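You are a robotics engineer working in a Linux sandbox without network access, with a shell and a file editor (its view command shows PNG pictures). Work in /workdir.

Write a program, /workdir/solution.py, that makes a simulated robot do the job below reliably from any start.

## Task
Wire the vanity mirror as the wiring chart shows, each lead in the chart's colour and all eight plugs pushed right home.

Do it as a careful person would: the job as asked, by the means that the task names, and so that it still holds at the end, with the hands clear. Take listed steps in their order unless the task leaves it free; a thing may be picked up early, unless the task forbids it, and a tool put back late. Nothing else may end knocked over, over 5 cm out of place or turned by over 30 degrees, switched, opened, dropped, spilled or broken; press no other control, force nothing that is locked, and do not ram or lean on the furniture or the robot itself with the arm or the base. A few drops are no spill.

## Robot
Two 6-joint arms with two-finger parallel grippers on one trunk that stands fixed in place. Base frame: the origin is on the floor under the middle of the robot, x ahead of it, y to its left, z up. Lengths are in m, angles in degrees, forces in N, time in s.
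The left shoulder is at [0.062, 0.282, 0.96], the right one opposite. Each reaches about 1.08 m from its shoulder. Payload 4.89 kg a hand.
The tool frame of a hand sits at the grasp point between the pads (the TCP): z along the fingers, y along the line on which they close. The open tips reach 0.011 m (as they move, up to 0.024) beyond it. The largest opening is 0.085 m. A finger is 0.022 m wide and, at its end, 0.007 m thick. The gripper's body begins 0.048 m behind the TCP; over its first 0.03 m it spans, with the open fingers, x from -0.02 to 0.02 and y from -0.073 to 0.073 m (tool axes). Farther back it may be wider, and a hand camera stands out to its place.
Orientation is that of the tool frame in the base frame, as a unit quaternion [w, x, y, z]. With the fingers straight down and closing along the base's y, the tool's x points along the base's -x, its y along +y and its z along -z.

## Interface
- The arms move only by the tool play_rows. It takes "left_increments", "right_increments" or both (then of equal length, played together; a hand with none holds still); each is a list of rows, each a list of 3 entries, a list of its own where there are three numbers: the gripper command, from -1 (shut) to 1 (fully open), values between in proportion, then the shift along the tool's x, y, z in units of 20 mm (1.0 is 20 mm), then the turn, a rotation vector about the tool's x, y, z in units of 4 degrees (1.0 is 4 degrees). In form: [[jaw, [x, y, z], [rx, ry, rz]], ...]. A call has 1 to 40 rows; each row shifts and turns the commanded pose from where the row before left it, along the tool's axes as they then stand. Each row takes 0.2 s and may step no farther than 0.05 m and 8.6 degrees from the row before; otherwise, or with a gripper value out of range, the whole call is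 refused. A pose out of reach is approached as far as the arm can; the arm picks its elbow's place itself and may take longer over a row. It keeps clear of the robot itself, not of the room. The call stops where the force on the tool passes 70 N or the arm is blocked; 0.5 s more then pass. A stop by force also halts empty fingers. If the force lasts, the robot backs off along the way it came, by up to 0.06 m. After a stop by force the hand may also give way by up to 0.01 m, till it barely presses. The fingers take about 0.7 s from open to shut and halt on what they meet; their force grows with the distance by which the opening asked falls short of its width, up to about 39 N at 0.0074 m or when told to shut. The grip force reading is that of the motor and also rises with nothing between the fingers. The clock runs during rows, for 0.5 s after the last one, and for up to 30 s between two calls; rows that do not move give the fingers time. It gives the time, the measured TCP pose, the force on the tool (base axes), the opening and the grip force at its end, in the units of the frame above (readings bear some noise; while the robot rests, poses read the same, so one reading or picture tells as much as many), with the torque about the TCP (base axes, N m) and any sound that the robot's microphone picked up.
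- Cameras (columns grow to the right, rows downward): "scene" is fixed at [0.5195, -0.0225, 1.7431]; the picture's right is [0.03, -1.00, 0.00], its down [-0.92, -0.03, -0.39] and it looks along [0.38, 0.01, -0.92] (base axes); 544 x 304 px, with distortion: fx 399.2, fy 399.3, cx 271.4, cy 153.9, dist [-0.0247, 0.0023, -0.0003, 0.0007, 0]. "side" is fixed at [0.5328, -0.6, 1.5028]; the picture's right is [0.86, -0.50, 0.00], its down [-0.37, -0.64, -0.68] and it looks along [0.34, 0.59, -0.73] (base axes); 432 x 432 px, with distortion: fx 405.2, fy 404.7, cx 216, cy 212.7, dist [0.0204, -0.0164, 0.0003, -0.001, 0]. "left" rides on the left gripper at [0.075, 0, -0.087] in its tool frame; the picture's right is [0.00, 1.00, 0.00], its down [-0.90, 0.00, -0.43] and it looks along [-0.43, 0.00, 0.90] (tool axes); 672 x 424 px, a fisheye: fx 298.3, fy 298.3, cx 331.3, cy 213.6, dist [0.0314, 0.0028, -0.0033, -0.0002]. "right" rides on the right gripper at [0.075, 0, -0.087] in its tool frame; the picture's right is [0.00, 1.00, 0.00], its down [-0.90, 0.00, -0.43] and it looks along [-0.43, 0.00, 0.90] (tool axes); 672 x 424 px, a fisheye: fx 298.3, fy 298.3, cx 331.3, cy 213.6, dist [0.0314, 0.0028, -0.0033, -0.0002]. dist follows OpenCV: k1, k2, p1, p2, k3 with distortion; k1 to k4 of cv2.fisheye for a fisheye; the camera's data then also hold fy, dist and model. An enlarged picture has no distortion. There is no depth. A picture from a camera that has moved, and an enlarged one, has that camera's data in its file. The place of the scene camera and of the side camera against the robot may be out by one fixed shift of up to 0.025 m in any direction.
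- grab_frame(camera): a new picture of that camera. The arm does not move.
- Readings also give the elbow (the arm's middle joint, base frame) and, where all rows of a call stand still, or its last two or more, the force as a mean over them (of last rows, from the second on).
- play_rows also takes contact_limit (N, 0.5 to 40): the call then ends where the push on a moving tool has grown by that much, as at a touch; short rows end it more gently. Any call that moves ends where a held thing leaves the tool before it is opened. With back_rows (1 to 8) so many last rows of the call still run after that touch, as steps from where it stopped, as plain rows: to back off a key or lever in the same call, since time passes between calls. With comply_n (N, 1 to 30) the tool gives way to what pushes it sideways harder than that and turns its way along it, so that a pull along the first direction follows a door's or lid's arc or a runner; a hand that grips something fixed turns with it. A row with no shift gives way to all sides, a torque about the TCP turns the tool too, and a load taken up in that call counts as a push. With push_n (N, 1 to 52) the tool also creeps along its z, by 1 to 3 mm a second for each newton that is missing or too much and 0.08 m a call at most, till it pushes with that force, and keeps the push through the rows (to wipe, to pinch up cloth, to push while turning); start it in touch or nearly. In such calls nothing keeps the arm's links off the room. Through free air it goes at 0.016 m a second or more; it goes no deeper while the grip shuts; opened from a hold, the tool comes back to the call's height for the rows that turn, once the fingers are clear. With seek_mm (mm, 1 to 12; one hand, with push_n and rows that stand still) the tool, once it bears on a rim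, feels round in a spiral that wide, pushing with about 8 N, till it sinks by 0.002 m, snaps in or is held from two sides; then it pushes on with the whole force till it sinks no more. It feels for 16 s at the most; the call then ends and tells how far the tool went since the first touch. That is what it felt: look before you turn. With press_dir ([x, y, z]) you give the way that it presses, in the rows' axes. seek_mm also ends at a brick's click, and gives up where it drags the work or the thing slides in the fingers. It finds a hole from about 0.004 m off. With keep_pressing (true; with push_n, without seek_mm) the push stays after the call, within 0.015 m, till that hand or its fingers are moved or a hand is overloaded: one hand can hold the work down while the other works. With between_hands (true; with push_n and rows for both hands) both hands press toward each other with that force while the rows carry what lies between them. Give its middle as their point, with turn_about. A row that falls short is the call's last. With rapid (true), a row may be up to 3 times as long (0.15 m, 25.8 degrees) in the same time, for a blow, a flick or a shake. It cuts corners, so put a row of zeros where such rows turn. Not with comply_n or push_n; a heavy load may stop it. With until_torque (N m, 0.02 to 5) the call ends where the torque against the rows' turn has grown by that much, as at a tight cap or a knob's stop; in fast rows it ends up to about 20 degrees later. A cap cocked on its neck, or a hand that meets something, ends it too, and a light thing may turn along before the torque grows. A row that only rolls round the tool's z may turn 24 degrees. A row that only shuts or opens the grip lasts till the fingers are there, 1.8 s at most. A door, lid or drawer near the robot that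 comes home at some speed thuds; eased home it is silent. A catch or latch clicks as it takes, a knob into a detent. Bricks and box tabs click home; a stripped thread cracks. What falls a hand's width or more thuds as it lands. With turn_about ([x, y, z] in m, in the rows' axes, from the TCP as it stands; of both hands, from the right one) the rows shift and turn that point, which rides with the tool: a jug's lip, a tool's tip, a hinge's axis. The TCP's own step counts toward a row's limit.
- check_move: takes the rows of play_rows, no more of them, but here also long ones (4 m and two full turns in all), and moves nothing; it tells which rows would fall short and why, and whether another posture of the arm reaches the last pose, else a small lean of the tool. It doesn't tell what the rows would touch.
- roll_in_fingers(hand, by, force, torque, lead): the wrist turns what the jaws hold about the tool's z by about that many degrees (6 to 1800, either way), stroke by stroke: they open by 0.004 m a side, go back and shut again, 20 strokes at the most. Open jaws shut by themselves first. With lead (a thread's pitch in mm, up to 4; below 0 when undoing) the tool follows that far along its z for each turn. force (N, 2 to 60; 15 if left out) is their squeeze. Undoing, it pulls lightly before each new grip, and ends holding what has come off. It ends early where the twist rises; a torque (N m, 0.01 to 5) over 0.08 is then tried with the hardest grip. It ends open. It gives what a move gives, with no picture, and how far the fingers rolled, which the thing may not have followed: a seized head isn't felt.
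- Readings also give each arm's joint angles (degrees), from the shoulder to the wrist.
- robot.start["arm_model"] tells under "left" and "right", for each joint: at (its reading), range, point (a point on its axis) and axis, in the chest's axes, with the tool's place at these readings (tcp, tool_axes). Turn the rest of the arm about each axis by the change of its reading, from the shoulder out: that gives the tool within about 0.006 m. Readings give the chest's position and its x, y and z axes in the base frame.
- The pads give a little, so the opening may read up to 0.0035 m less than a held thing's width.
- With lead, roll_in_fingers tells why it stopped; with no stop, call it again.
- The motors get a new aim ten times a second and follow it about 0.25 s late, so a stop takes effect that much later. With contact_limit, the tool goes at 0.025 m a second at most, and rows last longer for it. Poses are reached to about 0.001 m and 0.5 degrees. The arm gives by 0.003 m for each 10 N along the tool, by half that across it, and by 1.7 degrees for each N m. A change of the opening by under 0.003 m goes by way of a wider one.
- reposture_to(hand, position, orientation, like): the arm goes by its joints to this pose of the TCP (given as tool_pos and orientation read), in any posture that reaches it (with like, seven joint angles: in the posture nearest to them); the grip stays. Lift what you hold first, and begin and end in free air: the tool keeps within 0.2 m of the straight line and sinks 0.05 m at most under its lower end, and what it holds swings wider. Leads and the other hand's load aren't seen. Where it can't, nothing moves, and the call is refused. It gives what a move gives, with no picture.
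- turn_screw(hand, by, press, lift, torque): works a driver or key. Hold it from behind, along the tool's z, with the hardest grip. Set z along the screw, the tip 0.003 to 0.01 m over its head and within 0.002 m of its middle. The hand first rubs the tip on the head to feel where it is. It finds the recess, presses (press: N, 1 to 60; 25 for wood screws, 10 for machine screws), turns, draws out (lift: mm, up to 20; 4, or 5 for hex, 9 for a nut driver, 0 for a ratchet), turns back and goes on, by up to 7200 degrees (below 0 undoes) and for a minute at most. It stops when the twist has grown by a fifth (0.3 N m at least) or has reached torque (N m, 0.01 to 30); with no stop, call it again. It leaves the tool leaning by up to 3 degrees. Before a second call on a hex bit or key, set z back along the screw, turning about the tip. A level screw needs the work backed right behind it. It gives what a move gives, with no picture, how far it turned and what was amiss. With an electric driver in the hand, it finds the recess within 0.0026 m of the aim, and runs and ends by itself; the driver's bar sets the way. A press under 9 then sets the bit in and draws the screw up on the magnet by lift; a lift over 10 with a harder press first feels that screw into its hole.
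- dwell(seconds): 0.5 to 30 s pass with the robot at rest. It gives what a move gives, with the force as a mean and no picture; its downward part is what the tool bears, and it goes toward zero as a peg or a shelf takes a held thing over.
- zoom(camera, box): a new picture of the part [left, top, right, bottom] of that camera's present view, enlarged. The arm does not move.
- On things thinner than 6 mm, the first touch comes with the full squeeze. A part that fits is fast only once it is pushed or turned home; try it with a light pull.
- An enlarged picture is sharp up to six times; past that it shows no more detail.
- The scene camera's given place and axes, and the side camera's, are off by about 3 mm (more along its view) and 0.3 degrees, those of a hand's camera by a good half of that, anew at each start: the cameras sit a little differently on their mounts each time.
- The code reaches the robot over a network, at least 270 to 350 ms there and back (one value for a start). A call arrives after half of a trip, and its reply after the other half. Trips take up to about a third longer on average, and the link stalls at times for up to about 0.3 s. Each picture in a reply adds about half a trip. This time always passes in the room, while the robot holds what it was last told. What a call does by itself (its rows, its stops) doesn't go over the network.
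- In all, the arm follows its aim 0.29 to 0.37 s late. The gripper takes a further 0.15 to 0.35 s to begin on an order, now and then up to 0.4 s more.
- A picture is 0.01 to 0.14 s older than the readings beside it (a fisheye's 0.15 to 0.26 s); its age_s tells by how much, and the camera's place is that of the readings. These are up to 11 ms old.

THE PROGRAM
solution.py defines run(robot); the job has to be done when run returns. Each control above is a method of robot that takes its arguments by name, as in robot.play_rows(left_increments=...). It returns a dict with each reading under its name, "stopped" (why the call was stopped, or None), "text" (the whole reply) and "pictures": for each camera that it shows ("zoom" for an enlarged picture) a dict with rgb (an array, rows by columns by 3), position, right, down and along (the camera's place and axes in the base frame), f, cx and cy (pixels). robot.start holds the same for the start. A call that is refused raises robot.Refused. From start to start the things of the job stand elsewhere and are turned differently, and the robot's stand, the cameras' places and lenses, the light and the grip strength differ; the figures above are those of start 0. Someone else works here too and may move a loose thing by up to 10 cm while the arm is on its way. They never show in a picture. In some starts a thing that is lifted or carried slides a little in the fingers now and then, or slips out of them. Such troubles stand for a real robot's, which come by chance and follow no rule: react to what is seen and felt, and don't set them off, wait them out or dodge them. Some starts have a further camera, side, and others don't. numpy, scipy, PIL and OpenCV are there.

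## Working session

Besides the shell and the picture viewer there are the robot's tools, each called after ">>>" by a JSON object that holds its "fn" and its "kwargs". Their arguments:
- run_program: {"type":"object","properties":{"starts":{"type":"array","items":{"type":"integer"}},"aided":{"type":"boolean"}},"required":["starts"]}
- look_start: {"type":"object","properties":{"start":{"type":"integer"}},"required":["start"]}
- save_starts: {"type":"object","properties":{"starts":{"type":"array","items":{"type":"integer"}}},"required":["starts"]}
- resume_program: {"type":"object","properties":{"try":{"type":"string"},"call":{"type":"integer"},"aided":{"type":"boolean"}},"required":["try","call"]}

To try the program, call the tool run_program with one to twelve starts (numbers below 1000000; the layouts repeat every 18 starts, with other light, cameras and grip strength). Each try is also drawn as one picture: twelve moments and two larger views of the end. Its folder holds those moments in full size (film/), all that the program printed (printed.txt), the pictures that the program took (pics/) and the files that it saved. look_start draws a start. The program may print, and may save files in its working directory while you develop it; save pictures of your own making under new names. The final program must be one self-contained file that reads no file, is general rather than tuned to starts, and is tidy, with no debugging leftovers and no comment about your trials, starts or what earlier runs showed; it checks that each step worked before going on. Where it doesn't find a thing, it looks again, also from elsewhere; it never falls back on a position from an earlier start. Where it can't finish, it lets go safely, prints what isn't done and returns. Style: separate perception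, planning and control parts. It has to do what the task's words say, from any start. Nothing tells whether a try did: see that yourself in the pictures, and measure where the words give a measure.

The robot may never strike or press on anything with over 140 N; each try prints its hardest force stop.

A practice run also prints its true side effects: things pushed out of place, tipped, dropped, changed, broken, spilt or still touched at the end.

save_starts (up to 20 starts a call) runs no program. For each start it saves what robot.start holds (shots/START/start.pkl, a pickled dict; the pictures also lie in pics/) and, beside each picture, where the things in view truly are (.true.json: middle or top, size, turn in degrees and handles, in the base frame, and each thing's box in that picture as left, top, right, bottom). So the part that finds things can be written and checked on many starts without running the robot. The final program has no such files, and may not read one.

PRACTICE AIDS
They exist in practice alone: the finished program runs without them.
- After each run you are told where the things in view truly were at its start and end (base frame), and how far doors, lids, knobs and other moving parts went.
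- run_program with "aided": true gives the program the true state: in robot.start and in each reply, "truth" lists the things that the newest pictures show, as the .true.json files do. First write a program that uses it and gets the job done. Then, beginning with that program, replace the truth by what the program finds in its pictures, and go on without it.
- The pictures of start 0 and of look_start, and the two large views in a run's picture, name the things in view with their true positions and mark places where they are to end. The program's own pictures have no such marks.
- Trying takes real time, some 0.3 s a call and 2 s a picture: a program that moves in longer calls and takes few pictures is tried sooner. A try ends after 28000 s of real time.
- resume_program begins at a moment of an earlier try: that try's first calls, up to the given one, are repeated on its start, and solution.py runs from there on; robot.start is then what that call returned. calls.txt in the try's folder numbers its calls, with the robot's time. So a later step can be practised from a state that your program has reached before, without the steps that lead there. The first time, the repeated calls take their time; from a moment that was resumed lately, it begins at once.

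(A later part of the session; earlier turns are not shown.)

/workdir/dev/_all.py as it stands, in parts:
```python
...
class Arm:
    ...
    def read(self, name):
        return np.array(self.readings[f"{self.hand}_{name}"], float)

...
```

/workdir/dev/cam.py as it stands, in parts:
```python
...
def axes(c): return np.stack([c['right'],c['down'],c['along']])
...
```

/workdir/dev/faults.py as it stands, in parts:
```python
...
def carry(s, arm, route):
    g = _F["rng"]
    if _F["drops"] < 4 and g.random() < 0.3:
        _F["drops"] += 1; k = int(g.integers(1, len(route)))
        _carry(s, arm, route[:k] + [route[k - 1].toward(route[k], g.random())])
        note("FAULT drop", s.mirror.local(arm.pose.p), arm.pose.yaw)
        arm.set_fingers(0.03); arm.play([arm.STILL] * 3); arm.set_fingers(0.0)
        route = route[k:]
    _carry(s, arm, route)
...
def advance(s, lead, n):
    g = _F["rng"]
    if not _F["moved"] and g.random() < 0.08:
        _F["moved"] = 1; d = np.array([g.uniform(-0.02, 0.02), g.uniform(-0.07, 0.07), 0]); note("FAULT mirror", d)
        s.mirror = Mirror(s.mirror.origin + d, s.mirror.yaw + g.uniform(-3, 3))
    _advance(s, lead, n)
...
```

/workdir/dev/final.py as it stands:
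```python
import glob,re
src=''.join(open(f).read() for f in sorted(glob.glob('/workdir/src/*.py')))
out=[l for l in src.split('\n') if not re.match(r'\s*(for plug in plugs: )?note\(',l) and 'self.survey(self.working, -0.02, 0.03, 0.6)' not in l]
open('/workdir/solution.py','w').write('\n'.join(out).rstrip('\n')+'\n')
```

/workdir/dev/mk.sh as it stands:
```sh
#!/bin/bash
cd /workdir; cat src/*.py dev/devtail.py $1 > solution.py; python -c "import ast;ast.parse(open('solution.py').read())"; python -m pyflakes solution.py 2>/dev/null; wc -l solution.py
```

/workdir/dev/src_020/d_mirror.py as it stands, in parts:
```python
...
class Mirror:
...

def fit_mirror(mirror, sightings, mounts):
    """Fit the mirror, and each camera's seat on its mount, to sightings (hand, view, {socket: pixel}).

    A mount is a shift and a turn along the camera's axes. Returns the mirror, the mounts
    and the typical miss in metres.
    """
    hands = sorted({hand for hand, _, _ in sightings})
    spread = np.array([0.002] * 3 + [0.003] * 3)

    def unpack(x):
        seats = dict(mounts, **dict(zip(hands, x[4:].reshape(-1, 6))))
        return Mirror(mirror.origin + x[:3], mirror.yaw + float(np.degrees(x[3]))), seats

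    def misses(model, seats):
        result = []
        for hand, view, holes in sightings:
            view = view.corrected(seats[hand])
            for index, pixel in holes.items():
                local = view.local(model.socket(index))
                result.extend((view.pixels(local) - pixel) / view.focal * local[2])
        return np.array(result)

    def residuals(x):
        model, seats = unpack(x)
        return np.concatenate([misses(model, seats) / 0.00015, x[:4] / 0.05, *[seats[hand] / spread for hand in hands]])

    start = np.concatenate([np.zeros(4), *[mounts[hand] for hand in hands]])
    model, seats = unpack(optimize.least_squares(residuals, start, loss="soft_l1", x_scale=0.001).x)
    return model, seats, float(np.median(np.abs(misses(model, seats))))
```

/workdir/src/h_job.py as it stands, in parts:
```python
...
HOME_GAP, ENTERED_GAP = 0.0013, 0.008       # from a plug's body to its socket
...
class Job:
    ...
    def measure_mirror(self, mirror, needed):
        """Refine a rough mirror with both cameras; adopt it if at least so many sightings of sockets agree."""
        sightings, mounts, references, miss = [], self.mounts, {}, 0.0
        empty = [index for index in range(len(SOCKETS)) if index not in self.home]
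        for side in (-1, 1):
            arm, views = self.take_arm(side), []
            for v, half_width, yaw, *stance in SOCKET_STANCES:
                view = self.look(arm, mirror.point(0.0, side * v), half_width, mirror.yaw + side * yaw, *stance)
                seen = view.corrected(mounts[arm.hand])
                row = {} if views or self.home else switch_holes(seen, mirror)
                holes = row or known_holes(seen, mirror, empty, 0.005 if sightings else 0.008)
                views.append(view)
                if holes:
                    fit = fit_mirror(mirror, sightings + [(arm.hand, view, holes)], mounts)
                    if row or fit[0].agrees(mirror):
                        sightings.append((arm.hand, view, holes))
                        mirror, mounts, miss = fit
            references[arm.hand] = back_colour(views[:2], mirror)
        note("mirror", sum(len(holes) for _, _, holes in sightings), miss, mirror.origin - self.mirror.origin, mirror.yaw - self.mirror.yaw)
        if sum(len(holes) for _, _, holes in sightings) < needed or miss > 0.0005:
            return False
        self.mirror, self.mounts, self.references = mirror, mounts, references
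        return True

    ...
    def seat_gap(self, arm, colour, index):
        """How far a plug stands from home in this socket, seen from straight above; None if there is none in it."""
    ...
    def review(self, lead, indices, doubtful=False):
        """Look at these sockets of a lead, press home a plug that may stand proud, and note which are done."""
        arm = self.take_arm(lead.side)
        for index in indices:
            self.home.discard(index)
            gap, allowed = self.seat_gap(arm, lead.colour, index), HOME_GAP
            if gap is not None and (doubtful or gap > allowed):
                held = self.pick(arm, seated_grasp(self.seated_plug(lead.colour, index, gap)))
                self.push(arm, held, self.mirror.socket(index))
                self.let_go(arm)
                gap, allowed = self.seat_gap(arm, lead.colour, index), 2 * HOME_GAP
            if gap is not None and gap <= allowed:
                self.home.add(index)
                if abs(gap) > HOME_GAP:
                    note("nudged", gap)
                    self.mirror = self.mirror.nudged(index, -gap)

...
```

```bash
cd /workdir; sed -i 's/if not _F\["moved"\] and g.random() < 0.08:/if _F["moved"] < 2 and len(s.home) >= 2 + 4 * _F["moved"] and g.random() < 0.5:/; s/_F\["moved"\] = 1; d/_F["moved"] += 1; d/; s/_F\["drops"\] < 4 and g.random() < 0.3/_F["drops"] < 2 and g.random() < 0.2/; s/g.uniform(-0.02, 0.02), g.uniform(-0.07, 0.07), 0\])/g.uniform(-0.03, 0.03), g.uniform(-0.07, 0.07), 0]) * g.choice([0.2, 1.0])/; s/s.mirror.yaw + g.uniform(-3, 3))/s.mirror.yaw + g.uniform(-2, 2))/' dev/faults.py; tail -9 dev/faults.py; bash dev/mk.sh dev/faults.py
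```

```text
Job.measure_plug = measure_plug
_advance = Job.advance
def advance(s, lead, n):
    g = _F["rng"]
    if _F["moved"] < 2 and len(s.home) >= 2 + 4 * _F["moved"] and g.random() < 0.5:
        _F["moved"] += 1; d = np.array([g.uniform(-0.03, 0.03), g.uniform(-0.07, 0.07), 0]) * g.choice([0.2, 1.0]); note("FAULT mirror", d)
        s.mirror = Mirror(s.mirror.origin + d, s.mirror.yaw + g.uniform(-2, 2))
    _advance(s, lead, n)
Job.advance = advance
1456 solution.py
```

>>> {"fn": "run_program", "kwargs": {"starts": [40,68,72,73,74,77], "aided": true}}

```text
start 40: the program ran to its end; ended at 1587 s after 663 calls; force stops 0; side effects: none; picture: runs/022_start40/film.png
truly, at the start (base frame, m): black lead middle [0.85, 0.383, 0.746]; black plug middle [0.71, 0.38, 0.749], turned -89.0 degrees; black plug middle [0.991, 0.386, 0.749], turned -89.0 degrees; white lead middle [0.868, 0.28, 0.746]; white plug middle [0.693, 0.295, 0.749], turned -95.0 degrees; white plug middle [1.043, 0.266, 0.749], turned -95.0 degrees; red lead middle [0.859, -0.337, 0.746]; red plug middle [0.727, -0.387, 0.749], turned -67.0 degrees; red plug middle [0.992, -0.288, 0.749], turned -70.0 degrees; white lead middle [0.871, -0.324, 0.75]; white plug middle [0.695, -0.322, 0.749], turned 91.0 degrees; white plug middle [1.047, -0.334, 0.749], turned 83.0 degrees
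truly, at the end (base frame, m): black lead middle [0.73, 0.06, 0.767]; black plug middle [0.808, 0.031, 0.774], turned 91.0 degrees; black plug middle [0.808, 0.093, 0.774], turned -92.0 degrees; white lead middle [0.733, 0.113, 0.767]; white plug middle [0.808, -0.005, 0.774], turned 90.0 degrees; white plug middle [0.808, 0.202, 0.774], turned -90.0 degrees; red lead middle [0.732, -0.111, 0.765]; red plug middle [0.808, -0.077, 0.774], turned 90.0 degrees; red plug middle [0.807, -0.163, 0.774], turned -90.0 degrees; white lead middle [0.728, -0.143, 0.765]; white plug middle [0.808, -0.041, 0.774], turned 90.0 degrees; white plug middle [0.807, -0.248, 0.774], turned -91.0 degrees
SWITCH IN to DRIVER OUT: the plug did not go into DRIVER OUT
SWITCH LAMP L to LEFT LAMP: the fingers do not hold a plug
SWITCH LAMP R to RIGHT LAMP: the fingers do not hold a plug
SWITCH LAMP R to RIGHT LAMP: the socket SWITCH LAMP R is not seen
All eight plugs are home.

start 68: the program ran to its end; ended at 1723 s after 684 calls; force stops 0; side effects: none; picture: runs/022_start68/film.png
truly, at the start (base frame, m): black lead middle [0.837, 0.283, 0.746]; black plug middle [0.697, 0.294, 0.749], turned -94.0 degrees; black plug middle [0.977, 0.272, 0.749], turned -94.0 degrees; white lead middle [0.825, 0.22, 0.746]; white plug middle [0.649, 0.221, 0.749], turned -90.0 degrees; white plug middle [1.001, 0.219, 0.749], turned -90.0 degrees; red lead middle [0.794, -0.475, 0.746]; red plug middle [0.654, -0.466, 0.749], turned -94.0 degrees; red plug middle [0.935, -0.485, 0.749], turned -94.0 degrees; white lead middle [0.82, -0.425, 0.746]; white plug middle [0.645, -0.436, 0.749], turned -87.0 degrees; white plug middle [0.996, -0.415, 0.749], turned -87.0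 degrees
truly, at the end (base frame, m): black lead middle [0.676, 0.013, 0.766]; black plug middle [0.753, -0.022, 0.774], turned 90.0 degrees; black plug middle [0.754, 0.04, 0.774], turned -91.0 degrees; white lead middle [0.673, 0.051, 0.767]; white plug middle [0.753, 0.149, 0.773], turned 87.0 degrees; white plug middle [0.753, -0.058, 0.774], turned -91.0 degrees; red lead middle [0.679, -0.163, 0.771]; red plug middle [0.752, -0.13, 0.774], turned 89.0 degrees; red plug middle [0.752, -0.216, 0.774], turned -90.0 degrees; white lead middle [0.672, -0.193, 0.767]; white plug middle [0.753, -0.094, 0.774], turned 90.0 degrees; white plug middle [0.751, -0.301, 0.774], turned -91.0 degrees
SWITCH HEAT to DEMISTER HEAT: the socket SWITCH HEAT is not seen
SWITCH LAMP L to LEFT LAMP: the fingers do not hold a plug
SWITCH LAMP L to LEFT LAMP: the fingers do not hold a plug
SWITCH LAMP R to RIGHT LAMP: the fingers do not hold a plug
All eight plugs are home.

start 72: the program ran to its end; ended at 1067 s after 423 calls; force stops 0; side effects: none; picture: runs/022_start72/film.png
truly, at the start (base frame, m): black lead middle [0.833, 0.355, 0.746]; black plug middle [0.693, 0.36, 0.749], turned -92.0 degrees; black plug middle [0.974, 0.349, 0.749], turned -92.0 degrees; white lead middle [0.863, 0.285, 0.746]; white plug middle [0.688, 0.293, 0.749], turned -93.0 degrees; white plug middle [1.039, 0.277, 0.749], turned -93.0 degrees; red lead middle [0.843, -0.385, 0.746]; red plug middle [0.703, -0.375, 0.749], turned -94.0 degrees; red plug middle [0.984, -0.395, 0.749], turned -94.0 degrees; white lead middle [0.866, -0.32, 0.746]; white plug middle [0.69, -0.32, 0.749], turned -90.0 degrees; white plug middle [1.041, -0.319, 0.749], turned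 -90.0 degrees; vanity mirror back middle [0.865, -0.022, 0.77], turned -90.0 degrees
truly, at the end (base frame, m): black lead middle [0.72, 0.062, 0.767]; black plug middle [0.798, 0.032, 0.774], turned 91.0 degrees; black plug middle [0.798, 0.094, 0.774], turned -94.0 degrees; white lead middle [0.722, 0.114, 0.768]; white plug middle [0.798, -0.004, 0.774], turned 89.0 degrees; white plug middle [0.799, 0.203, 0.773], turned -91.0 degrees; red lead middle [0.722, -0.109, 0.765]; red plug middle [0.798, -0.076, 0.773], turned 89.0 degrees; red plug middle [0.797, -0.162, 0.774], turned -90.0 degrees; white lead middle [0.717, -0.141, 0.766]; white plug middle [0.798, -0.04, 0.774], turned 90.0 degrees; white plug middle [0.797, -0.247, 0.774], turned -91.0 degrees
SWITCH HEAT to DEMISTER HEAT: the fingers do not hold a plug
All eight plugs are home.

start 73: the program ran to its end; ended at 1592 s after 647 calls; force stops 0; side effects: none; picture: runs/022_start73/film.png
truly, at the start (base frame, m): black lead middle [0.807, 0.309, 0.746]; black plug middle [0.666, 0.309, 0.749], turned -90.0 degrees; black plug middle [0.948, 0.309, 0.749], turned -90.0 degrees; white lead middle [0.819, 0.266, 0.746]; white plug middle [0.643, 0.273, 0.749], turned -92.0 degrees; white plug middle [0.994, 0.26, 0.749], turned -92.0 degrees; red lead middle [0.779, -0.358, 0.747]; red plug middle [0.643, -0.321, 0.749], turned -99.0 degrees; red plug middle [0.904, -0.419, 0.749], turned -120.0 degrees; white lead middle [0.824, -0.377, 0.746]; white plug middle [0.649, -0.381, 0.749], turned -91.0 degrees; white plug middle [0.999, -0.359, 0.749], turned -85.0 degrees
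truly, at the end (base frame, m): black lead middle [0.681, 0.049, 0.771]; black plug middle [0.749, 0.024, 0.774], turned 92.0 degrees; black plug middle [0.748, 0.087, 0.775], turned 86.0 degrees; white lead middle [0.672, 0.104, 0.77]; white plug middle [0.749, -0.012, 0.774], turned 90.0 degrees; white plug middle [0.747, 0.195, 0.774], turned -90.0 degrees; red lead middle [0.675, -0.118, 0.766]; red plug middle [0.75, -0.083, 0.774], turned 90.0 degrees; red plug middle [0.751, -0.17, 0.774], turned -89.0 degrees; white lead middle [0.734, -0.165, 0.784]; white plug middle [0.749, -0.047, 0.773], turned 90.0 degrees; white plug middle [0.752, -0.255, 0.773], turned -89.0 degrees
SWITCH IN to DRIVER OUT: the fingers do not hold a plug
SWITCH IN to DRIVER OUT: the fingers do not hold a plug
SWITCH LAMP R to RIGHT LAMP: the socket RIGHT LAMP is not seen
SWITCH LAMP R to RIGHT LAMP: the socket RIGHT LAMP is not seen
All eight plugs are home.

start 74: the program ran to its end; ended at 1986 s after 832 calls; force stops 0; side effects: none; picture: runs/022_start74/film.png
truly, at the start (base frame, m): black lead middle [0.828, 0.396, 0.746]; black plug middle [0.688, 0.398, 0.749], turned -91.0 degrees; black plug middle [0.969, 0.394, 0.749], turned -91.0 degrees; white lead middle [0.815, 0.358, 0.746]; white plug middle [0.639, 0.355, 0.749], turned -89.0 degrees; white plug middle [0.991, 0.362, 0.749], turned -89.0 degrees; red lead middle [0.806, -0.33, 0.746]; red plug middle [0.666, -0.319, 0.749], turned -95.0 degrees; red plug middle [0.946, -0.341, 0.749], turned -95.0 degrees; white lead middle [0.815, -0.285, 0.746]; white plug middle [0.64, -0.271, 0.749], turned -94.0 degrees; white plug middle [0.99, -0.298, 0.749], turned -94.0 degrees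; vanity mirror back middle [0.803, 0.041, 0.77], turned -90.0 degrees
truly, at the end (base frame, m): black lead middle [0.658, 0.128, 0.771]; black plug middle [0.736, 0.095, 0.774], turned 90.0 degrees; black plug middle [0.736, 0.158, 0.774], turned -91.0 degrees; white lead middle [0.657, 0.17, 0.764]; white plug middle [0.736, 0.059, 0.774], turned 90.0 degrees; white plug middle [0.737, 0.266, 0.774], turned -89.0 degrees; red lead middle [0.66, -0.046, 0.766]; red plug middle [0.736, -0.012, 0.774], turned 89.0 degrees; red plug middle [0.735, -0.099, 0.774], turned -90.0 degrees; white lead middle [0.654, -0.083, 0.77]; white plug middle [0.736, 0.024, 0.774], turned 89.0 degrees; white plug middle [0.735, -0.184, 0.774], turned -90.0 degrees
SWITCH HEAT to DEMISTER HEAT: the fingers do not hold a plug
SWITCH LAMP L to LEFT LAMP: the fingers do not hold a plug
SWITCH LAMP R to RIGHT LAMP: the socket RIGHT LAMP is not seen
SWITCH LAMP R to RIGHT LAMP: the white plug is not where it was seen
SWITCH IN to DRIVER OUT: the lead is caught
SWITCH LAMP L to LEFT LAMP: the lead is caught
All eight plugs are home.

start 77: the program ran to its end; ended at 1974 s after 742 calls; force stops 0; side effects: none; picture: runs/022_start77/film.png
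truly, at the start (base frame, m): black lead middle [0.896, 0.28, 0.746]; black plug middle [0.755, 0.272, 0.749], turned -87.0 degrees; black plug middle [1.037, 0.287, 0.749], turned -87.0 degrees; white lead middle [0.868, 0.163, 0.746]; white plug middle [0.692, 0.163, 0.749], turned -90.0 degrees; white plug middle [1.044, 0.162, 0.749], turned -90.0 degrees; red lead middle [0.887, -0.454, 0.746]; red plug middle [0.747, -0.445, 0.749], turned -93.0 degrees; red plug middle [1.028, -0.462, 0.749], turned -93.0 degrees; white lead middle [0.878, -0.41, 0.746]; white plug middle [0.702, -0.401, 0.749], turned -93.0 degrees; white plug middle [1.053, -0.42, 0.749], turned -93.0 degrees
truly, at the end (base frame, m): black lead middle [0.733, -0.042, 0.766]; black plug middle [0.807, -0.068, 0.774], turned 95.0 degrees; black plug middle [0.807, -0.005, 0.774], turned 90.0 degrees; white lead middle [0.729, 0.012, 0.767]; white plug middle [0.807, -0.103, 0.774], turned 90.0 degrees; white plug middle [0.806, 0.104, 0.774], turned -90.0 degrees; red lead middle [0.732, -0.211, 0.765]; red plug middle [0.807, -0.175, 0.774], turned 90.0 degrees; red plug middle [0.808, -0.261, 0.774], turned -89.0 degrees; white lead middle [0.726, -0.243, 0.771]; white plug middle [0.808, -0.346, 0.774], turned 89.0 degrees; white plug middle [0.807, -0.139, 0.774], turned -88.0 degrees
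SWITCH IN to DRIVER OUT: the fingers do not hold a plug
SWITCH HEAT to DEMISTER HEAT: the fingers do not hold a plug
SWITCH LAMP R to RIGHT LAMP: the socket SWITCH LAMP R is not seen
All eight plugs are home.
```

```bash
cd /workdir; grep -E "mirror" runs/022_*/notes.txt | cut -c10-150; grep -v spot runs/022_start74/notes.txt | cut -c1-120 | tail -75
```

```text
start40/notes.txt:[30 t55] mirror 36 0.0001 [-0.7, 1.8, 0.6] -0.0558
start40/notes.txt:[340 t813] FAULT mirror [3.3, -2.4, 0.0]
start40/notes.txt:[401 t949] mirror 7 0.0 [-2.8, 1.4, 0.6] 0.0035
start40/notes.txt:[474 t1114] FAULT mirror [-5.2, -8.2, 0.0]
start40/notes.txt:[545 t1298] mirror 6 0.0 [5.4, 8.6, -0.8] -1.8187
start68/notes.txt:[30 t58] mirror 36 0.0001 [0.1, -1.7, 2.3] -0.0717
start68/notes.txt:[121 t296] FAULT mirror [-22.9, 41.7, 0.0]
start68/notes.txt:[214 t529] mirror 25 0.0001 [23.2, -42.1, -0.4] 0.4504
start68/notes.txt:[477 t1244] FAULT mirror [17.1, 38.3, 0.0]
start68/notes.txt:[560 t1435] mirror 6 0.0 [-16.7, -38.4, -0.5] 0.158
start72/notes.txt:[30 t57] mirror 36 0.0001 [-0.0, 1.6, -1.0] -0.1484
start73/notes.txt:[30 t55] mirror 36 0.0001 [6.5, -0.5, -2.9] 0.2008
start73/notes.txt:[403 t1021] FAULT mirror [-2.8, -7.4, 0.0]
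start73/notes.txt:[469 t1167] mirror 1 0.0 [0.6, 7.2, 0.8] 0.4575
start73/notes.txt:[474 t1180] FAULT mirror [1.6, 9.7, 0.0]
start73/notes.txt:[538 t1316] mirror 1 0.0 [-3.2, -9.5, 0.1] -1.024
start74/notes.txt:[30 t57] mirror 36 0.0001 [-1.3, 2.6, 1.7] 0.1206
start74/notes.txt:[136 t327] FAULT mirror [15.0, 56.9, 0.0]
start74/notes.txt:[200 t472] mirror 25 0.0001 [-14.6, -56.9, -0.3] -0.3992
start74/notes.txt:[451 t1130] FAULT mirror [2.2, 8.0, 0.0]
start74/notes.txt:[515 t1275] mirror 1 0.0 [-2.7, -8.2, 2.5] 0.534
start77/notes.txt:[30 t57] mirror 36 0.0001 [6.9, -5.8, -6.6] -0.1088
start77/notes.txt:[318 t904] FAULT mirror [-28.2, -15.4, 0.0]
start77/notes.txt:[406 t1113] mirror 25 0.0001 [28.2, 15.6, -0.7] 0.5043
start77/notes.txt:[552 t1486] FAULT mirror [-4.6, -13.3, 0.0]
start77/notes.txt:[628 t1681] mirror 6 0.0 [4.4, 13.7, 1.0] -0.2554
[608 t1524] seat DEMISTER HEAT 0.0005 -0.0009 0.8944
[610 t1528] seat SWITCH LAMP R 0.0004 -0.0008 0.6844
[612 t1531] seat RIGHT LAMP 0.0012 -0.0011 0.6213
[615 t1540] seat SWITCH IN 0.0035 0.0004 0.414
[622 t1556] picked 0.0116 -0.0002 25.7
[623 t1558] pushed 15.0 0.0034  0.0116
[624 t1561] pushed 19.0 0.0032  0.0116
[628 t1568] seat SWITCH IN 0.0032 0.0006 0.3516
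[630 t1571] seat DRIVER OUT 0.0031 0.0004 0.6997
[638 t1588] picked 0.0122 -0.0001 26.5
[639 t1590] pushed 15.0 0.0034  0.0122
[640 t1593] pushed 19.0 0.0032  0.0122
[644 t1600] seat DRIVER OUT 0.0029 0.0003 0.6244
[646 t1603] seat SWITCH LAMP L 0.003 -0.0 0.6812
[655 t1622] picked 0.0123 0.0001 25.7
[656 t1625] pushed 15.0 0.0029  0.0117
[657 t1628] pushed 19.0 0.0029  0.0117
[661 t1634] seat SWITCH LAMP L 0.0031 -0.0001 0.6817
[663 t1638] seat LEFT LAMP 0.0026 -0.0002 0.6398
[671 t1655] picked 0.0119 0.0003 25.7
[672 t1658] pushed 15.0 0.002  0.0119
[673 t1661] pushed 19.0 0.002  0.0119
[677 t1668] seat LEFT LAMP 0.0026 -0.0002 0.6412
[677 t1668] nudged 0.0026
[688 t1694] measured [-13.4, 54.0, -0.9] 0.1757 2.8103 0 0.7096
[688 t1694] plan direct SWITCH IN 0.1757 8.8103 0.021
[697 t1716] picked 0.0116 0.0002 26.2
[698 t1717] snag [-18.1, 54.7, 18.2] [0.3, -0.2, -1.1] stopped in row 2 (left hand): the force on the tool changed 
[700 t1720] snag [-18.0, 54.7, 18.3] [-0.3, -1.0, 1.0] stopped in row 2 (left hand): the force on the tool changed 
[702 t1723] snag [-18.0, 54.8, 18.6] [-1.1, -0.5, -0.2] stopped in row 2 (left hand): the force on the tool changed 
[704 t1726] snag [-18.1, 54.4, 19.4] [-1.0, 0.5, -0.4] stopped in row 2 (left hand): the force on the tool changed 
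[704 t1726] PRINT SWITCH IN to DRIVER OUT: the lead is caught
[709 t1734] seat SWITCH IN 0.0021 0.0008 0.4169
[718 t1752] picked 0.0119 -0.0001 25.9
[719 t1755] pushed 15.0 0.0021  0.0119
[720 t1758] pushed 19.0 0.002  0.0118
[724 t1764] seat SWITCH IN 0.0016 0.0008 0.3156
[724 t1764] nudged 0.0016
[726 t1767] seat DRIVER OUT -0.0007 0.0005 0.593
[742 t1800] measured [-12.1, 17.9, -1.7] -1.4675 7.7967 0 0.6317
[742 t1800] plan direct SWITCH LAMP L -1.4675 13.7967 0.021
[753 t1824] picked 0.0121 0.0001 25.6
[754 t1826] snag [-18.3, 18.9, 17.4] [0.9, 1.7, -0.5] stopped in row 2 (left hand): the force on the tool changed 
[756 t1829] snag [-18.4, 19.2, 18.6] [-0.3, 1.5, 0.6] stopped in row 2 (left hand): the force on the tool changed 
[758 t1832] snag [-18.0, 19.4, 19.1] [0.8, 0.1, -1.3] stopped in row 2 (left hand): the force on the tool changed 
[760 t1834] snag [-18.0, 18.9, 19.2] [4.5, 1.7, -2.4] stopped in row 2 (left hand): the force on the tool changed 
[760 t1834] PRINT SWITCH LAMP L to LEFT LAMP: the lead is caught
[765 t1843] seat SWITCH LAMP L 0.001 0.0003 0.6816
[767 t1846] seat LEFT LAMP -0.002 -0.0004 0.6354
[767 t1846] nudged -0.002
[770 t1855] seat SWITCH HEAT -0.0013 -0.001 0.8993
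[770 t1855] nudged -0.0013
[772 t1858] seat DEMISTER HEAT 0.0007 -0.001 0.8938
[774 t1862] seat SWITCH LAMP R -0.0001 -0.0007 0.6879
[776 t1865] seat RIGHT LAMP 0.0015 -0.0008 0.6203
[784 t1882] picked 0.012 0.0003 25.7
[785 t1885] pushed 15.0 0.0008  0.012
[786 t1888] pushed 19.0 0.0009  0.012
[790 t1895] seat RIGHT LAMP 0.0009 -0.0009 0.624
[793 t1904] seat SWITCH IN 0.0023 0.0007 0.3509
[802 t1923] picked 0.0121 -0.0005 25.5
[803 t1925] pushed 15.0 0.0023  0.0121
[804 t1928] pushed 19.0 0.0022  0.0119
[808 t1935] seat SWITCH IN 0.0022 0.0009 0.3354
[808 t1935] nudged 0.0022
[810 t1938] seat DRIVER OUT -0.0008 0.0003 0.6631
[812 t1940] seat SWITCH LAMP L 0.0013 0.0001 0.6844
[820 t1958] picked 0.0121 -0.0002 26.1
[821 t1960] pushed 15.0 0.0005  0.0121
[822 t1964] pushed 19.0 0.0004  0.0116
[826 t1971] seat SWITCH LAMP L 0.0004 -0.0003 0.6785
[828 t1975] seat LEFT LAMP -0.0018 -0.0004 0.6341
[828 t1975] nudged -0.0018
[832 t1986] PRINT All eight plugs are home.
[832 t1986] END 2683.5876 228.8744
```

```bash
cd /workdir; python - <<'E'
def sub(p,old,new):
    s=open(p).read(); assert s.count(old)==1,(p,old,s.count(old)); open(p,'w').write(s.replace(old,new))
p='src/d_mirror.py'
sub(p,'def fit_mirror(mirror, sightings, mounts):','def fit_mirror(mirror, sightings, mounts, slide_only):')
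sub(p,'''    A mount is a shift and a turn along the camera's axes. Returns the mirror, the mounts
    and the typical miss in metres.
''','''    A mount is a shift and a turn along the camera's axes. With slide_only, the mounts and the
    mirror's height stay as they are. Returns the mirror, the mounts and the typical miss.
''')
sub(p,'''    spread = np.array([0.002] * 3 + [0.003] * 3)

    def unpack(x):
        seats''','''    spread = np.array([0.002] * 3 + [0.003] * 3)
    start = np.concatenate([np.zeros(4), *[mounts[hand] for hand in hands]])

    def unpack(x):
        x = np.append(x, start[len(x):])
        seats''')
sub(p,'Mirror(mirror.origin + x[:3], mirror.yaw + float(np.degrees(x[3]))), seats','Mirror(mirror.origin + x[1:4], mirror.yaw + float(np.degrees(x[0]))), seats')
sub(p,'''    start = np.concatenate([np.zeros(4), *[mounts[hand] for hand in hands]])
    model, seats = unpack(optimize.least_squares(residuals, start, loss="soft_l1", x_scale=0.001).x)
''','''    fit = optimize.least_squares(residuals, start[:3] if slide_only else start, loss="soft_l1", x_scale=0.001)
    model, seats = unpack(fit.x)
''')
p='src/h_job.py'
sub(p,'''fit_mirror(mirror, sightings + [(arm.hand, view, holes)], mounts)''','''fit_mirror(mirror, sightings + [(arm.hand, view, holes)], mounts, slide_only=bool(self.references))''')
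sub(p,'''            self.home.discard(index)
            gap, allowed = self.seat_gap(arm, lead.colour, index), HOME_GAP
''','''            allowed_if_pressed = ENTERED_GAP if index in self.home else 2 * HOME_GAP
            self.home.discard(index)
            gap, allowed = self.seat_gap(arm, lead.colour, index), HOME_GAP
''')
sub(p,'''self.seat_gap(arm, lead.colour, index), 2 * HOME_GAP''','''self.seat_gap(arm, lead.colour, index), allowed_if_pressed''')
sub(p,'''        """Look at these sockets of a lead, press home a plug that may stand proud, and note which are done."""
''','''        """Look at these sockets of a lead, press home a plug that may stand proud, and note which are done.

        Where a plug that is home is seen out of place, it is the mirror that has slid.
        """
''')
E
sed -n '/^def fit_mirror/,$p' src/d_mirror.py; bash dev/mk.sh dev/faults.py
```

```text
def fit_mirror(mirror, sightings, mounts, slide_only):
    """Fit the mirror, and each camera's seat on its mount, to sightings (hand, view, {socket: pixel}).

    A mount is a shift and a turn along the camera's axes. With slide_only, the mounts and the
    mirror's height stay as they are. Returns the mirror, the mounts and the typical miss.
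    """
    hands = sorted({hand for hand, _, _ in sightings})
    spread = np.array([0.002] * 3 + [0.003] * 3)
    start = np.concatenate([np.zeros(4), *[mounts[hand] for hand in hands]])

    def unpack(x):
        x = np.append(x, start[len(x):])
        seats = dict(mounts, **dict(zip(hands, x[4:].reshape(-1, 6))))
        return Mirror(mirror.origin + x[1:4], mirror.yaw + float(np.degrees(x[0]))), seats

    def misses(model, seats):
        result = []
        for hand, view, holes in sightings:
            view = view.corrected(seats[hand])
            for index, pixel in holes.items():
                local = view.local(model.socket(index))
                result.extend((view.pixels(local) - pixel) / view.focal * local[2])
        return np.array(result)

    def residuals(x):
        model, seats = unpack(x)
        return np.concatenate([misses(model, seats) / 0.00015, x[:4] / 0.05, *[seats[hand] / spread for hand in hands]])

    fit = optimize.least_squares(residuals, start[:3] if slide_only else start, loss="soft_l1", x_scale=0.001)
    model, seats = unpack(fit.x)
    return model, seats, float(np.median(np.abs(misses(model, seats))))


1462 solution.py
```

>>> {"fn": "run_program", "kwargs": {"starts": [73,74,78,79], "aided": true}}

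```text
start 73: the program ran to its end; ended at 1572 s after 631 calls; force stops 0; side effects: none; picture: runs/023_start73/film.png
truly, at the start (base frame, m): black lead middle [0.807, 0.309, 0.746]; black plug middle [0.666, 0.309, 0.749], turned -90.0 degrees; black plug middle [0.948, 0.309, 0.749], turned -90.0 degrees; white lead middle [0.819, 0.266, 0.746]; white plug middle [0.643, 0.273, 0.749], turned -92.0 degrees; white plug middle [0.994, 0.26, 0.749], turned -92.0 degrees; red lead middle [0.779, -0.358, 0.747]; red plug middle [0.643, -0.321, 0.749], turned -99.0 degrees; red plug middle [0.904, -0.419, 0.749], turned -120.0 degrees; white lead middle [0.824, -0.377, 0.746]; white plug middle [0.649, -0.381, 0.749], turned -91.0 degrees; white plug middle [0.999, -0.359, 0.749], turned -85.0 degrees
truly, at the end (base frame, m): black lead middle [0.671, 0.059, 0.765]; black plug middle [0.749, 0.024, 0.774], turned 92.0 degrees; black plug middle [0.748, 0.087, 0.774], turned -91.0 degrees; white lead middle [0.672, 0.103, 0.767]; white plug middle [0.747, 0.195, 0.774], turned 92.0 degrees; white plug middle [0.749, -0.011, 0.774], turned -90.0 degrees; red lead middle [0.675, -0.119, 0.765]; red plug middle [0.75, -0.083, 0.773], turned 89.0 degrees; red plug middle [0.751, -0.17, 0.774], turned -89.0 degrees; white lead middle [0.671, -0.149, 0.766]; white plug middle [0.752, -0.255, 0.774], turned 90.0 degrees; white plug middle [0.75, -0.048, 0.774], turned -88.0 degrees
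SWITCH LAMP L to LEFT LAMP: the socket SWITCH LAMP L is not seen
SWITCH LAMP L to LEFT LAMP: the fingers do not hold a plug
SWITCH LAMP R to RIGHT LAMP: the fingers do not hold a plug
SWITCH LAMP R to RIGHT LAMP: the right arm fell short: stopped in row 5 (right hand): the force on the tool changed by as much as was asked; the commanded pose now lies on the row's line, as far along as the tool got
All eight plugs are home.

start 74: the program ran to its end; ended at 1360 s after 554 calls; force stops 0; side effects: none; picture: runs/023_start74/film.png
truly, at the start (base frame, m): black lead middle [0.828, 0.396, 0.746]; black plug middle [0.688, 0.398, 0.749], turned -91.0 degrees; black plug middle [0.969, 0.394, 0.749], turned -91.0 degrees; white lead middle [0.815, 0.358, 0.746]; white plug middle [0.639, 0.355, 0.749], turned -89.0 degrees; white plug middle [0.991, 0.362, 0.749], turned -89.0 degrees; red lead middle [0.806, -0.33, 0.746]; red plug middle [0.666, -0.319, 0.749], turned -95.0 degrees; red plug middle [0.946, -0.341, 0.749], turned -95.0 degrees; white lead middle [0.815, -0.285, 0.746]; white plug middle [0.64, -0.271, 0.749], turned -94.0 degrees; white plug middle [0.99, -0.298, 0.749], turned -94.0 degrees; vanity mirror back middle [0.803, 0.041, 0.77], turned -90.0 degrees
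truly, at the end (base frame, m): black lead middle [0.658, 0.13, 0.77]; black plug middle [0.736, 0.096, 0.774], turned 90.0 degrees; black plug middle [0.736, 0.158, 0.774], turned -92.0 degrees; white lead middle [0.656, 0.171, 0.764]; white plug middle [0.736, 0.06, 0.774], turned 90.0 degrees; white plug middle [0.737, 0.267, 0.774], turned -90.0 degrees; red lead middle [0.659, -0.047, 0.767]; red plug middle [0.735, -0.012, 0.774], turned 89.0 degrees; red plug middle [0.735, -0.098, 0.774], turned -90.0 degrees; white lead middle [0.654, -0.077, 0.768]; white plug middle [0.735, 0.024, 0.774], turned 90.0 degrees; white plug middle [0.734, -0.183, 0.774], turned -90.0 degrees
SWITCH HEAT to DEMISTER HEAT: the fingers do not hold a plug
SWITCH LAMP L to LEFT LAMP: the fingers do not hold a plug
SWITCH LAMP R to RIGHT LAMP: the socket RIGHT LAMP is not seen
All eight plugs are home.

start 78: the program ran to its end; ended at 1284 s after 530 calls; force stops 0; side effects: none; picture: runs/023_start78/film.png
truly, at the start (base frame, m): black lead middle [0.882, 0.258, 0.746]; black plug middle [0.741, 0.259, 0.749], turned -90.0 degrees; black plug middle [1.023, 0.258, 0.749], turned -90.0 degrees; white lead middle [0.883, 0.214, 0.746]; white plug middle [0.708, 0.229, 0.749], turned -95.0 degrees; white plug middle [1.058, 0.198, 0.749], turned -95.0 degrees; red lead middle [0.877, -0.48, 0.746]; red plug middle [0.736, -0.482, 0.749], turned -89.0 degrees; red plug middle [1.017, -0.479, 0.749], turned -89.0 degrees; white lead middle [0.864, -0.425, 0.746]; white plug middle [0.69, -0.401, 0.749], turned -98.0 degrees; white plug middle [1.039, -0.448, 0.749], turned -98.0 degrees; vanity mirror back middle [0.86, -0.094, 0.77], turned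 -91.0 degrees
truly, at the end (base frame, m): black lead middle [0.717, -0.003, 0.766]; black plug middle [0.794, -0.039, 0.774], turned 90.0 degrees; black plug middle [0.795, 0.023, 0.774], turned -92.0 degrees; white lead middle [0.718, 0.042, 0.767]; white plug middle [0.793, -0.075, 0.774], turned 89.0 degrees; white plug middle [0.797, 0.132, 0.774], turned -91.0 degrees; red lead middle [0.715, -0.183, 0.765]; red plug middle [0.792, -0.146, 0.773], turned 88.0 degrees; red plug middle [0.79, -0.233, 0.774], turned -91.0 degrees; white lead middle [0.71, -0.21, 0.766]; white plug middle [0.793, -0.111, 0.774], turned 89.0 degrees; white plug middle [0.789, -0.318, 0.774], turned -91.0 degrees
SWITCH IN to DRIVER OUT: the fingers do not hold a plug
SWITCH HEAT to DEMISTER HEAT: the fingers do not hold a plug
SWITCH LAMP R to RIGHT LAMP: the socket RIGHT LAMP is not seen
All eight plugs are home.

start 79: the program ran to its end; ended at 1391 s after 540 calls; force stops 0; side effects: none; picture: runs/023_start79/film.png
truly, at the start (base frame, m): black lead middle [0.805, 0.34, 0.746]; black plug middle [0.665, 0.337, 0.749], turned -89.0 degrees; black plug middle [0.946, 0.343, 0.749], turned -89.0 degrees; white lead middle [0.814, 0.26, 0.746]; white plug middle [0.638, 0.252, 0.749], turned -87.0 degrees; white plug middle [0.989, 0.268, 0.749], turned -87.0 degrees; red lead middle [0.799, -0.395, 0.746]; red plug middle [0.659, -0.397, 0.749], turned -89.0 degrees; red plug middle [0.94, -0.393, 0.749], turned -89.0 degrees; white lead middle [0.827, -0.354, 0.746]; white plug middle [0.651, -0.351, 0.749], turned -91.0 degrees; white plug middle [1.002, -0.358, 0.749], turned -91.0 degrees; vanity mirror back middle [0.815, -0.046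, 0.77], turned -92.0 degrees
truly, at the end (base frame, m): black lead middle [0.674, 0.046, 0.766]; black plug middle [0.75, 0.011, 0.774], turned 89.0 degrees; black plug middle [0.753, 0.073, 0.774], turned -94.0 degrees; white lead middle [0.676, 0.094, 0.768]; white plug middle [0.749, -0.025, 0.774], turned 88.0 degrees; white plug middle [0.758, 0.182, 0.774], turned -92.0 degrees; red lead middle [0.669, -0.128, 0.764]; red plug middle [0.745, -0.097, 0.774], turned 86.0 degrees; red plug middle [0.742, -0.183, 0.773], turned -92.0 degrees; white lead middle [0.662, -0.164, 0.77]; white plug middle [0.747, -0.061, 0.774], turned 87.0 degrees; white plug middle [0.738, -0.268, 0.774], turned -93.0 degrees
SWITCH HEAT to DEMISTER HEAT: the socket SWITCH HEAT is not seen
SWITCH LAMP R to RIGHT LAMP: the socket SWITCH LAMP R is not seen
All eight plugs are home.
```

```bash
cd /workdir; grep -E "mirror|nudged|caught" runs/023_*/notes.txt | cut -c10-110; for d in runs/023_*; do grep seat $d/notes.txt | tail -8 | awk '{printf "%s ", $(NF-2)}'; echo; done; python dev/final.py; grep -nE "note\(|FAULT|truth|open\(|pickle|time\.sleep" solution.py; grep -n "#" solution.py | grep -v -- "-----"; awk 'length>125 {print FILENAME": "FNR": "length}' solution.py; wc -l solution.py
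```

```text
start73/notes.txt:[30 t55] mirror 36 0.0 [7.0, -0.5, -3.1] 0.2749
start73/notes.txt:[198 t471] FAULT mirror [-20.3, -47.3, 0.0]
start73/notes.txt:[265 t626] mirror 12 0.0 [20.5, 47.4, 0.0] -0.7811
start73/notes.txt:[448 t1111] FAULT mirror [24.4, -40.1, 0.0]
start73/notes.txt:[517 t1260] mirror 6 0.0 [-24.3, 40.0, 0.0] -0.3857
start74/notes.txt:[30 t57] mirror 36 0.0001 [0.1, 2.4, 2.1] 0.2112
start74/notes.txt:[118 t290] FAULT mirror [15.0, 56.9, 0.0]
start74/notes.txt:[182 t434] mirror 25 0.0002 [-14.9, -56.9, 0.0] -0.2021
start74/notes.txt:[438 t1093] FAULT mirror [2.2, 8.0, 0.0]
start74/notes.txt:[500 t1235] mirror 1 0.0 [-2.3, -7.9, 0.0] 0.4131
start78/notes.txt:[30 t56] mirror 36 0.0001 [4.5, -1.8, -3.7] 0.5463
start78/notes.txt:[133 t303] FAULT mirror [-2.9, -10.8, 0.0]
start78/notes.txt:[220 t496] mirror 25 0.0001 [2.9, 10.9, 0.0] 1.8163
start78/notes.txt:[389 t952] FAULT mirror [2.2, -13.0, 0.0]
start78/notes.txt:[451 t1091] mirror 1 0.0 [-2.3, 13.1, 0.0] 1.441
start79/notes.txt:[30 t57] mirror 36 0.0001 [-0.5, -0.6, -0.6] -0.267
start79/notes.txt:[104 t251] FAULT mirror [-4.3, 10.7, 0.0]
start79/notes.txt:[198 t484] mirror 25 0.0001 [4.3, -10.7, 0.0] -1.4168
start79/notes.txt:[344 t885] FAULT mirror [0.5, -10.4, 0.0]
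start79/notes.txt:[439 t1110] mirror 6 0.0002 [-0.6, 10.3, 0.0] 1.7321
0.0004 0.0002 0.0002 0.0006 0.0011 0.0002 0.0008 0.0006 
-0.0005 -0.0003 -0.0006 -0.0 0.0005 0.0003 0.0005 0.0004 
0.0001 -0.0003 -0.0005 0.0002 -0.0001 0.0005 0.0 0.0004 
0.0008 0.0002 0.0003 -0.0005 0.0002 0.0 -0.0002 0.0003 
17:# Data of the product and of the hand
21:           "DEMISTER HEAT", "RIGHT LAMP")           # as they stand on the mirror and the chart, left to right
30:    inner: int          # its socket on the switch
31:    outer: int          # its other socket
32:    length: float       # from plug to plug
45:# The mirror's frame: origin in the middle of the row of sockets; u into the sockets, v to the left.
49:FACE_U = 0.0007                                     # the sockets' rims stand a little proud of the boxes
51:# A plug, along its axis from the middle of its body toward the pin.
58:CAMERA_AT = np.array([0.075, 0.0, -0.0874])         # in the tool frame
60:FINGER_HALF_WIDTH, FINGER_TIP = 0.011, 0.0235       # the tips of nearly shut fingers lie so far past the TCP
66:# Geometry
208:# Perception: the mirror and its sockets
426:# Perception: plugs
432:    centre: np.ndarray      # of the body
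433:    axis: np.ndarray        # toward the pin
648:# Planning
653:    MARGIN = np.array([4.0, 4.0, 12.0, 4.0, 4.0, 2.0])      # the elbow must not go quite straight
712:    opening: float      # on the way down
853:# Control
966:# The job
970:HOME_GAP, ENTERED_GAP = 0.0013, 0.008       # from a plug's body to its socket
975:                  (0.10, 0.09, 40.0, 20.0, 0.19, 27.0), (0.10, 0.09, 0.0, 45.0, 0.22, 15.0))    # v, half width, stance
977:                  (-0.06, 0.04, 0.24))      # u, v toward the lead's side, size
989:    # -- moving about --
1019:    # -- the mirror --
1080:    # -- finding plugs --
1134:    # -- handling plugs --
1263:    # -- wiring --
solution.py: 557: 127
solution.py: 830: 126
solution.py: 915: 126
solution.py: 1116: 127
1374 solution.py
```

```bash
cd /workdir; awk 'length>120 && !/note\(/ {print FILENAME":"FNR": "$0}' src/*.py
```

```text
src/d_mirror.py:105:         inner, outer = (model.point(*(rim[:, :2] + way * reach * rim[:, 2:]).T[..., None], PLATE_Z)[None] for way in (-1, 1))
src/d_mirror.py:111:         trials = (Mirror(mirror.point(u, v), mirror.yaw + turn) for u, v, turn in itertools.product(shifts, shifts, turns))
src/e_plug.py:133:     return max((fit_plug([view], plug, (0.003, 0.0015, 0.0, 6.0, 0.0), samples) for plug in ways), key=lambda plug: plug.score)
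src/f_plan.py:44:                 return bool(np.all((angles > self.range[:, 0] + self.MARGIN) & (angles < self.range[:, 1] - self.MARGIN)))
src/f_plan.py:55:     seen = CAMERA_AT + distance * np.array([-np.sin(np.radians(angle)), 0.0, np.cos(np.radians(angle))]) + [0.0, aside, 0.0]
src/f_plan.py:144:         return near_angle(plug.yaw, self.mirror.yaw + self.lead.side * (-110.0 if self.index == self.lead.inner else 70.0))
src/f_plan.py:152:         return [self.carrying(grasp, ahead, v, grasp.pose.yaw, max(CARRY_Z, z + 0.01)) for ahead in (u, min(u, LANE_U / 2))]
src/f_plan.py:164:         return [self.lift_off(grasp)[0], self.carrying(grasp, DRAW_U, side * (length - 0.05), self.inward, length + 0.02)]
src/f_plan.py:172:         turns = (self.carrying(grasp, DRAW_U, side * v, self.inward, DRAW_Z) for v in np.arange(0.2 - length, 0.1, 0.02))
src/f_plan.py:184:         return route if self.reach.allows(*route, pose_holding(grasp.held(), mirror.socket(self.index), mirror.yaw)) else None
src/g_control.py:37:         return Pose(self.read("tool_pos") + self.bias, yaw, float(np.degrees(np.arctan2(R[:, 2] @ heading(yaw), -R[2, 2]))))
src/g_control.py:64:             count = max(np.linalg.norm(goal.p - last.p) / step, np.hypot(goal.yaw - last.yaw, goal.pitch - last.pitch) / turn)
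src/h_job.py:101:                     fit = fit_mirror(mirror, sightings + [(arm.hand, view, holes)], mounts, slide_only=bool(self.references))
src/h_job.py:154:         views = [self.coloured(arm, self.look(arm, rough.centre, 0.05, yaw, 10.0, 0.19, 12.0, aside)) for aside in (0.07, 0.0)]
src/h_job.py:171:         in_line = abs(HOME_U - u) < ENTERED_GAP and abs(v - SOCKET_V[index]) < 0.003 and plug.axis @ self.mirror.u > 0.99
src/h_job.py:351:         """Fetch a plug that is lost or cannot be taken: unplug the lead's other end, lift the lead and lay it in again."""
```

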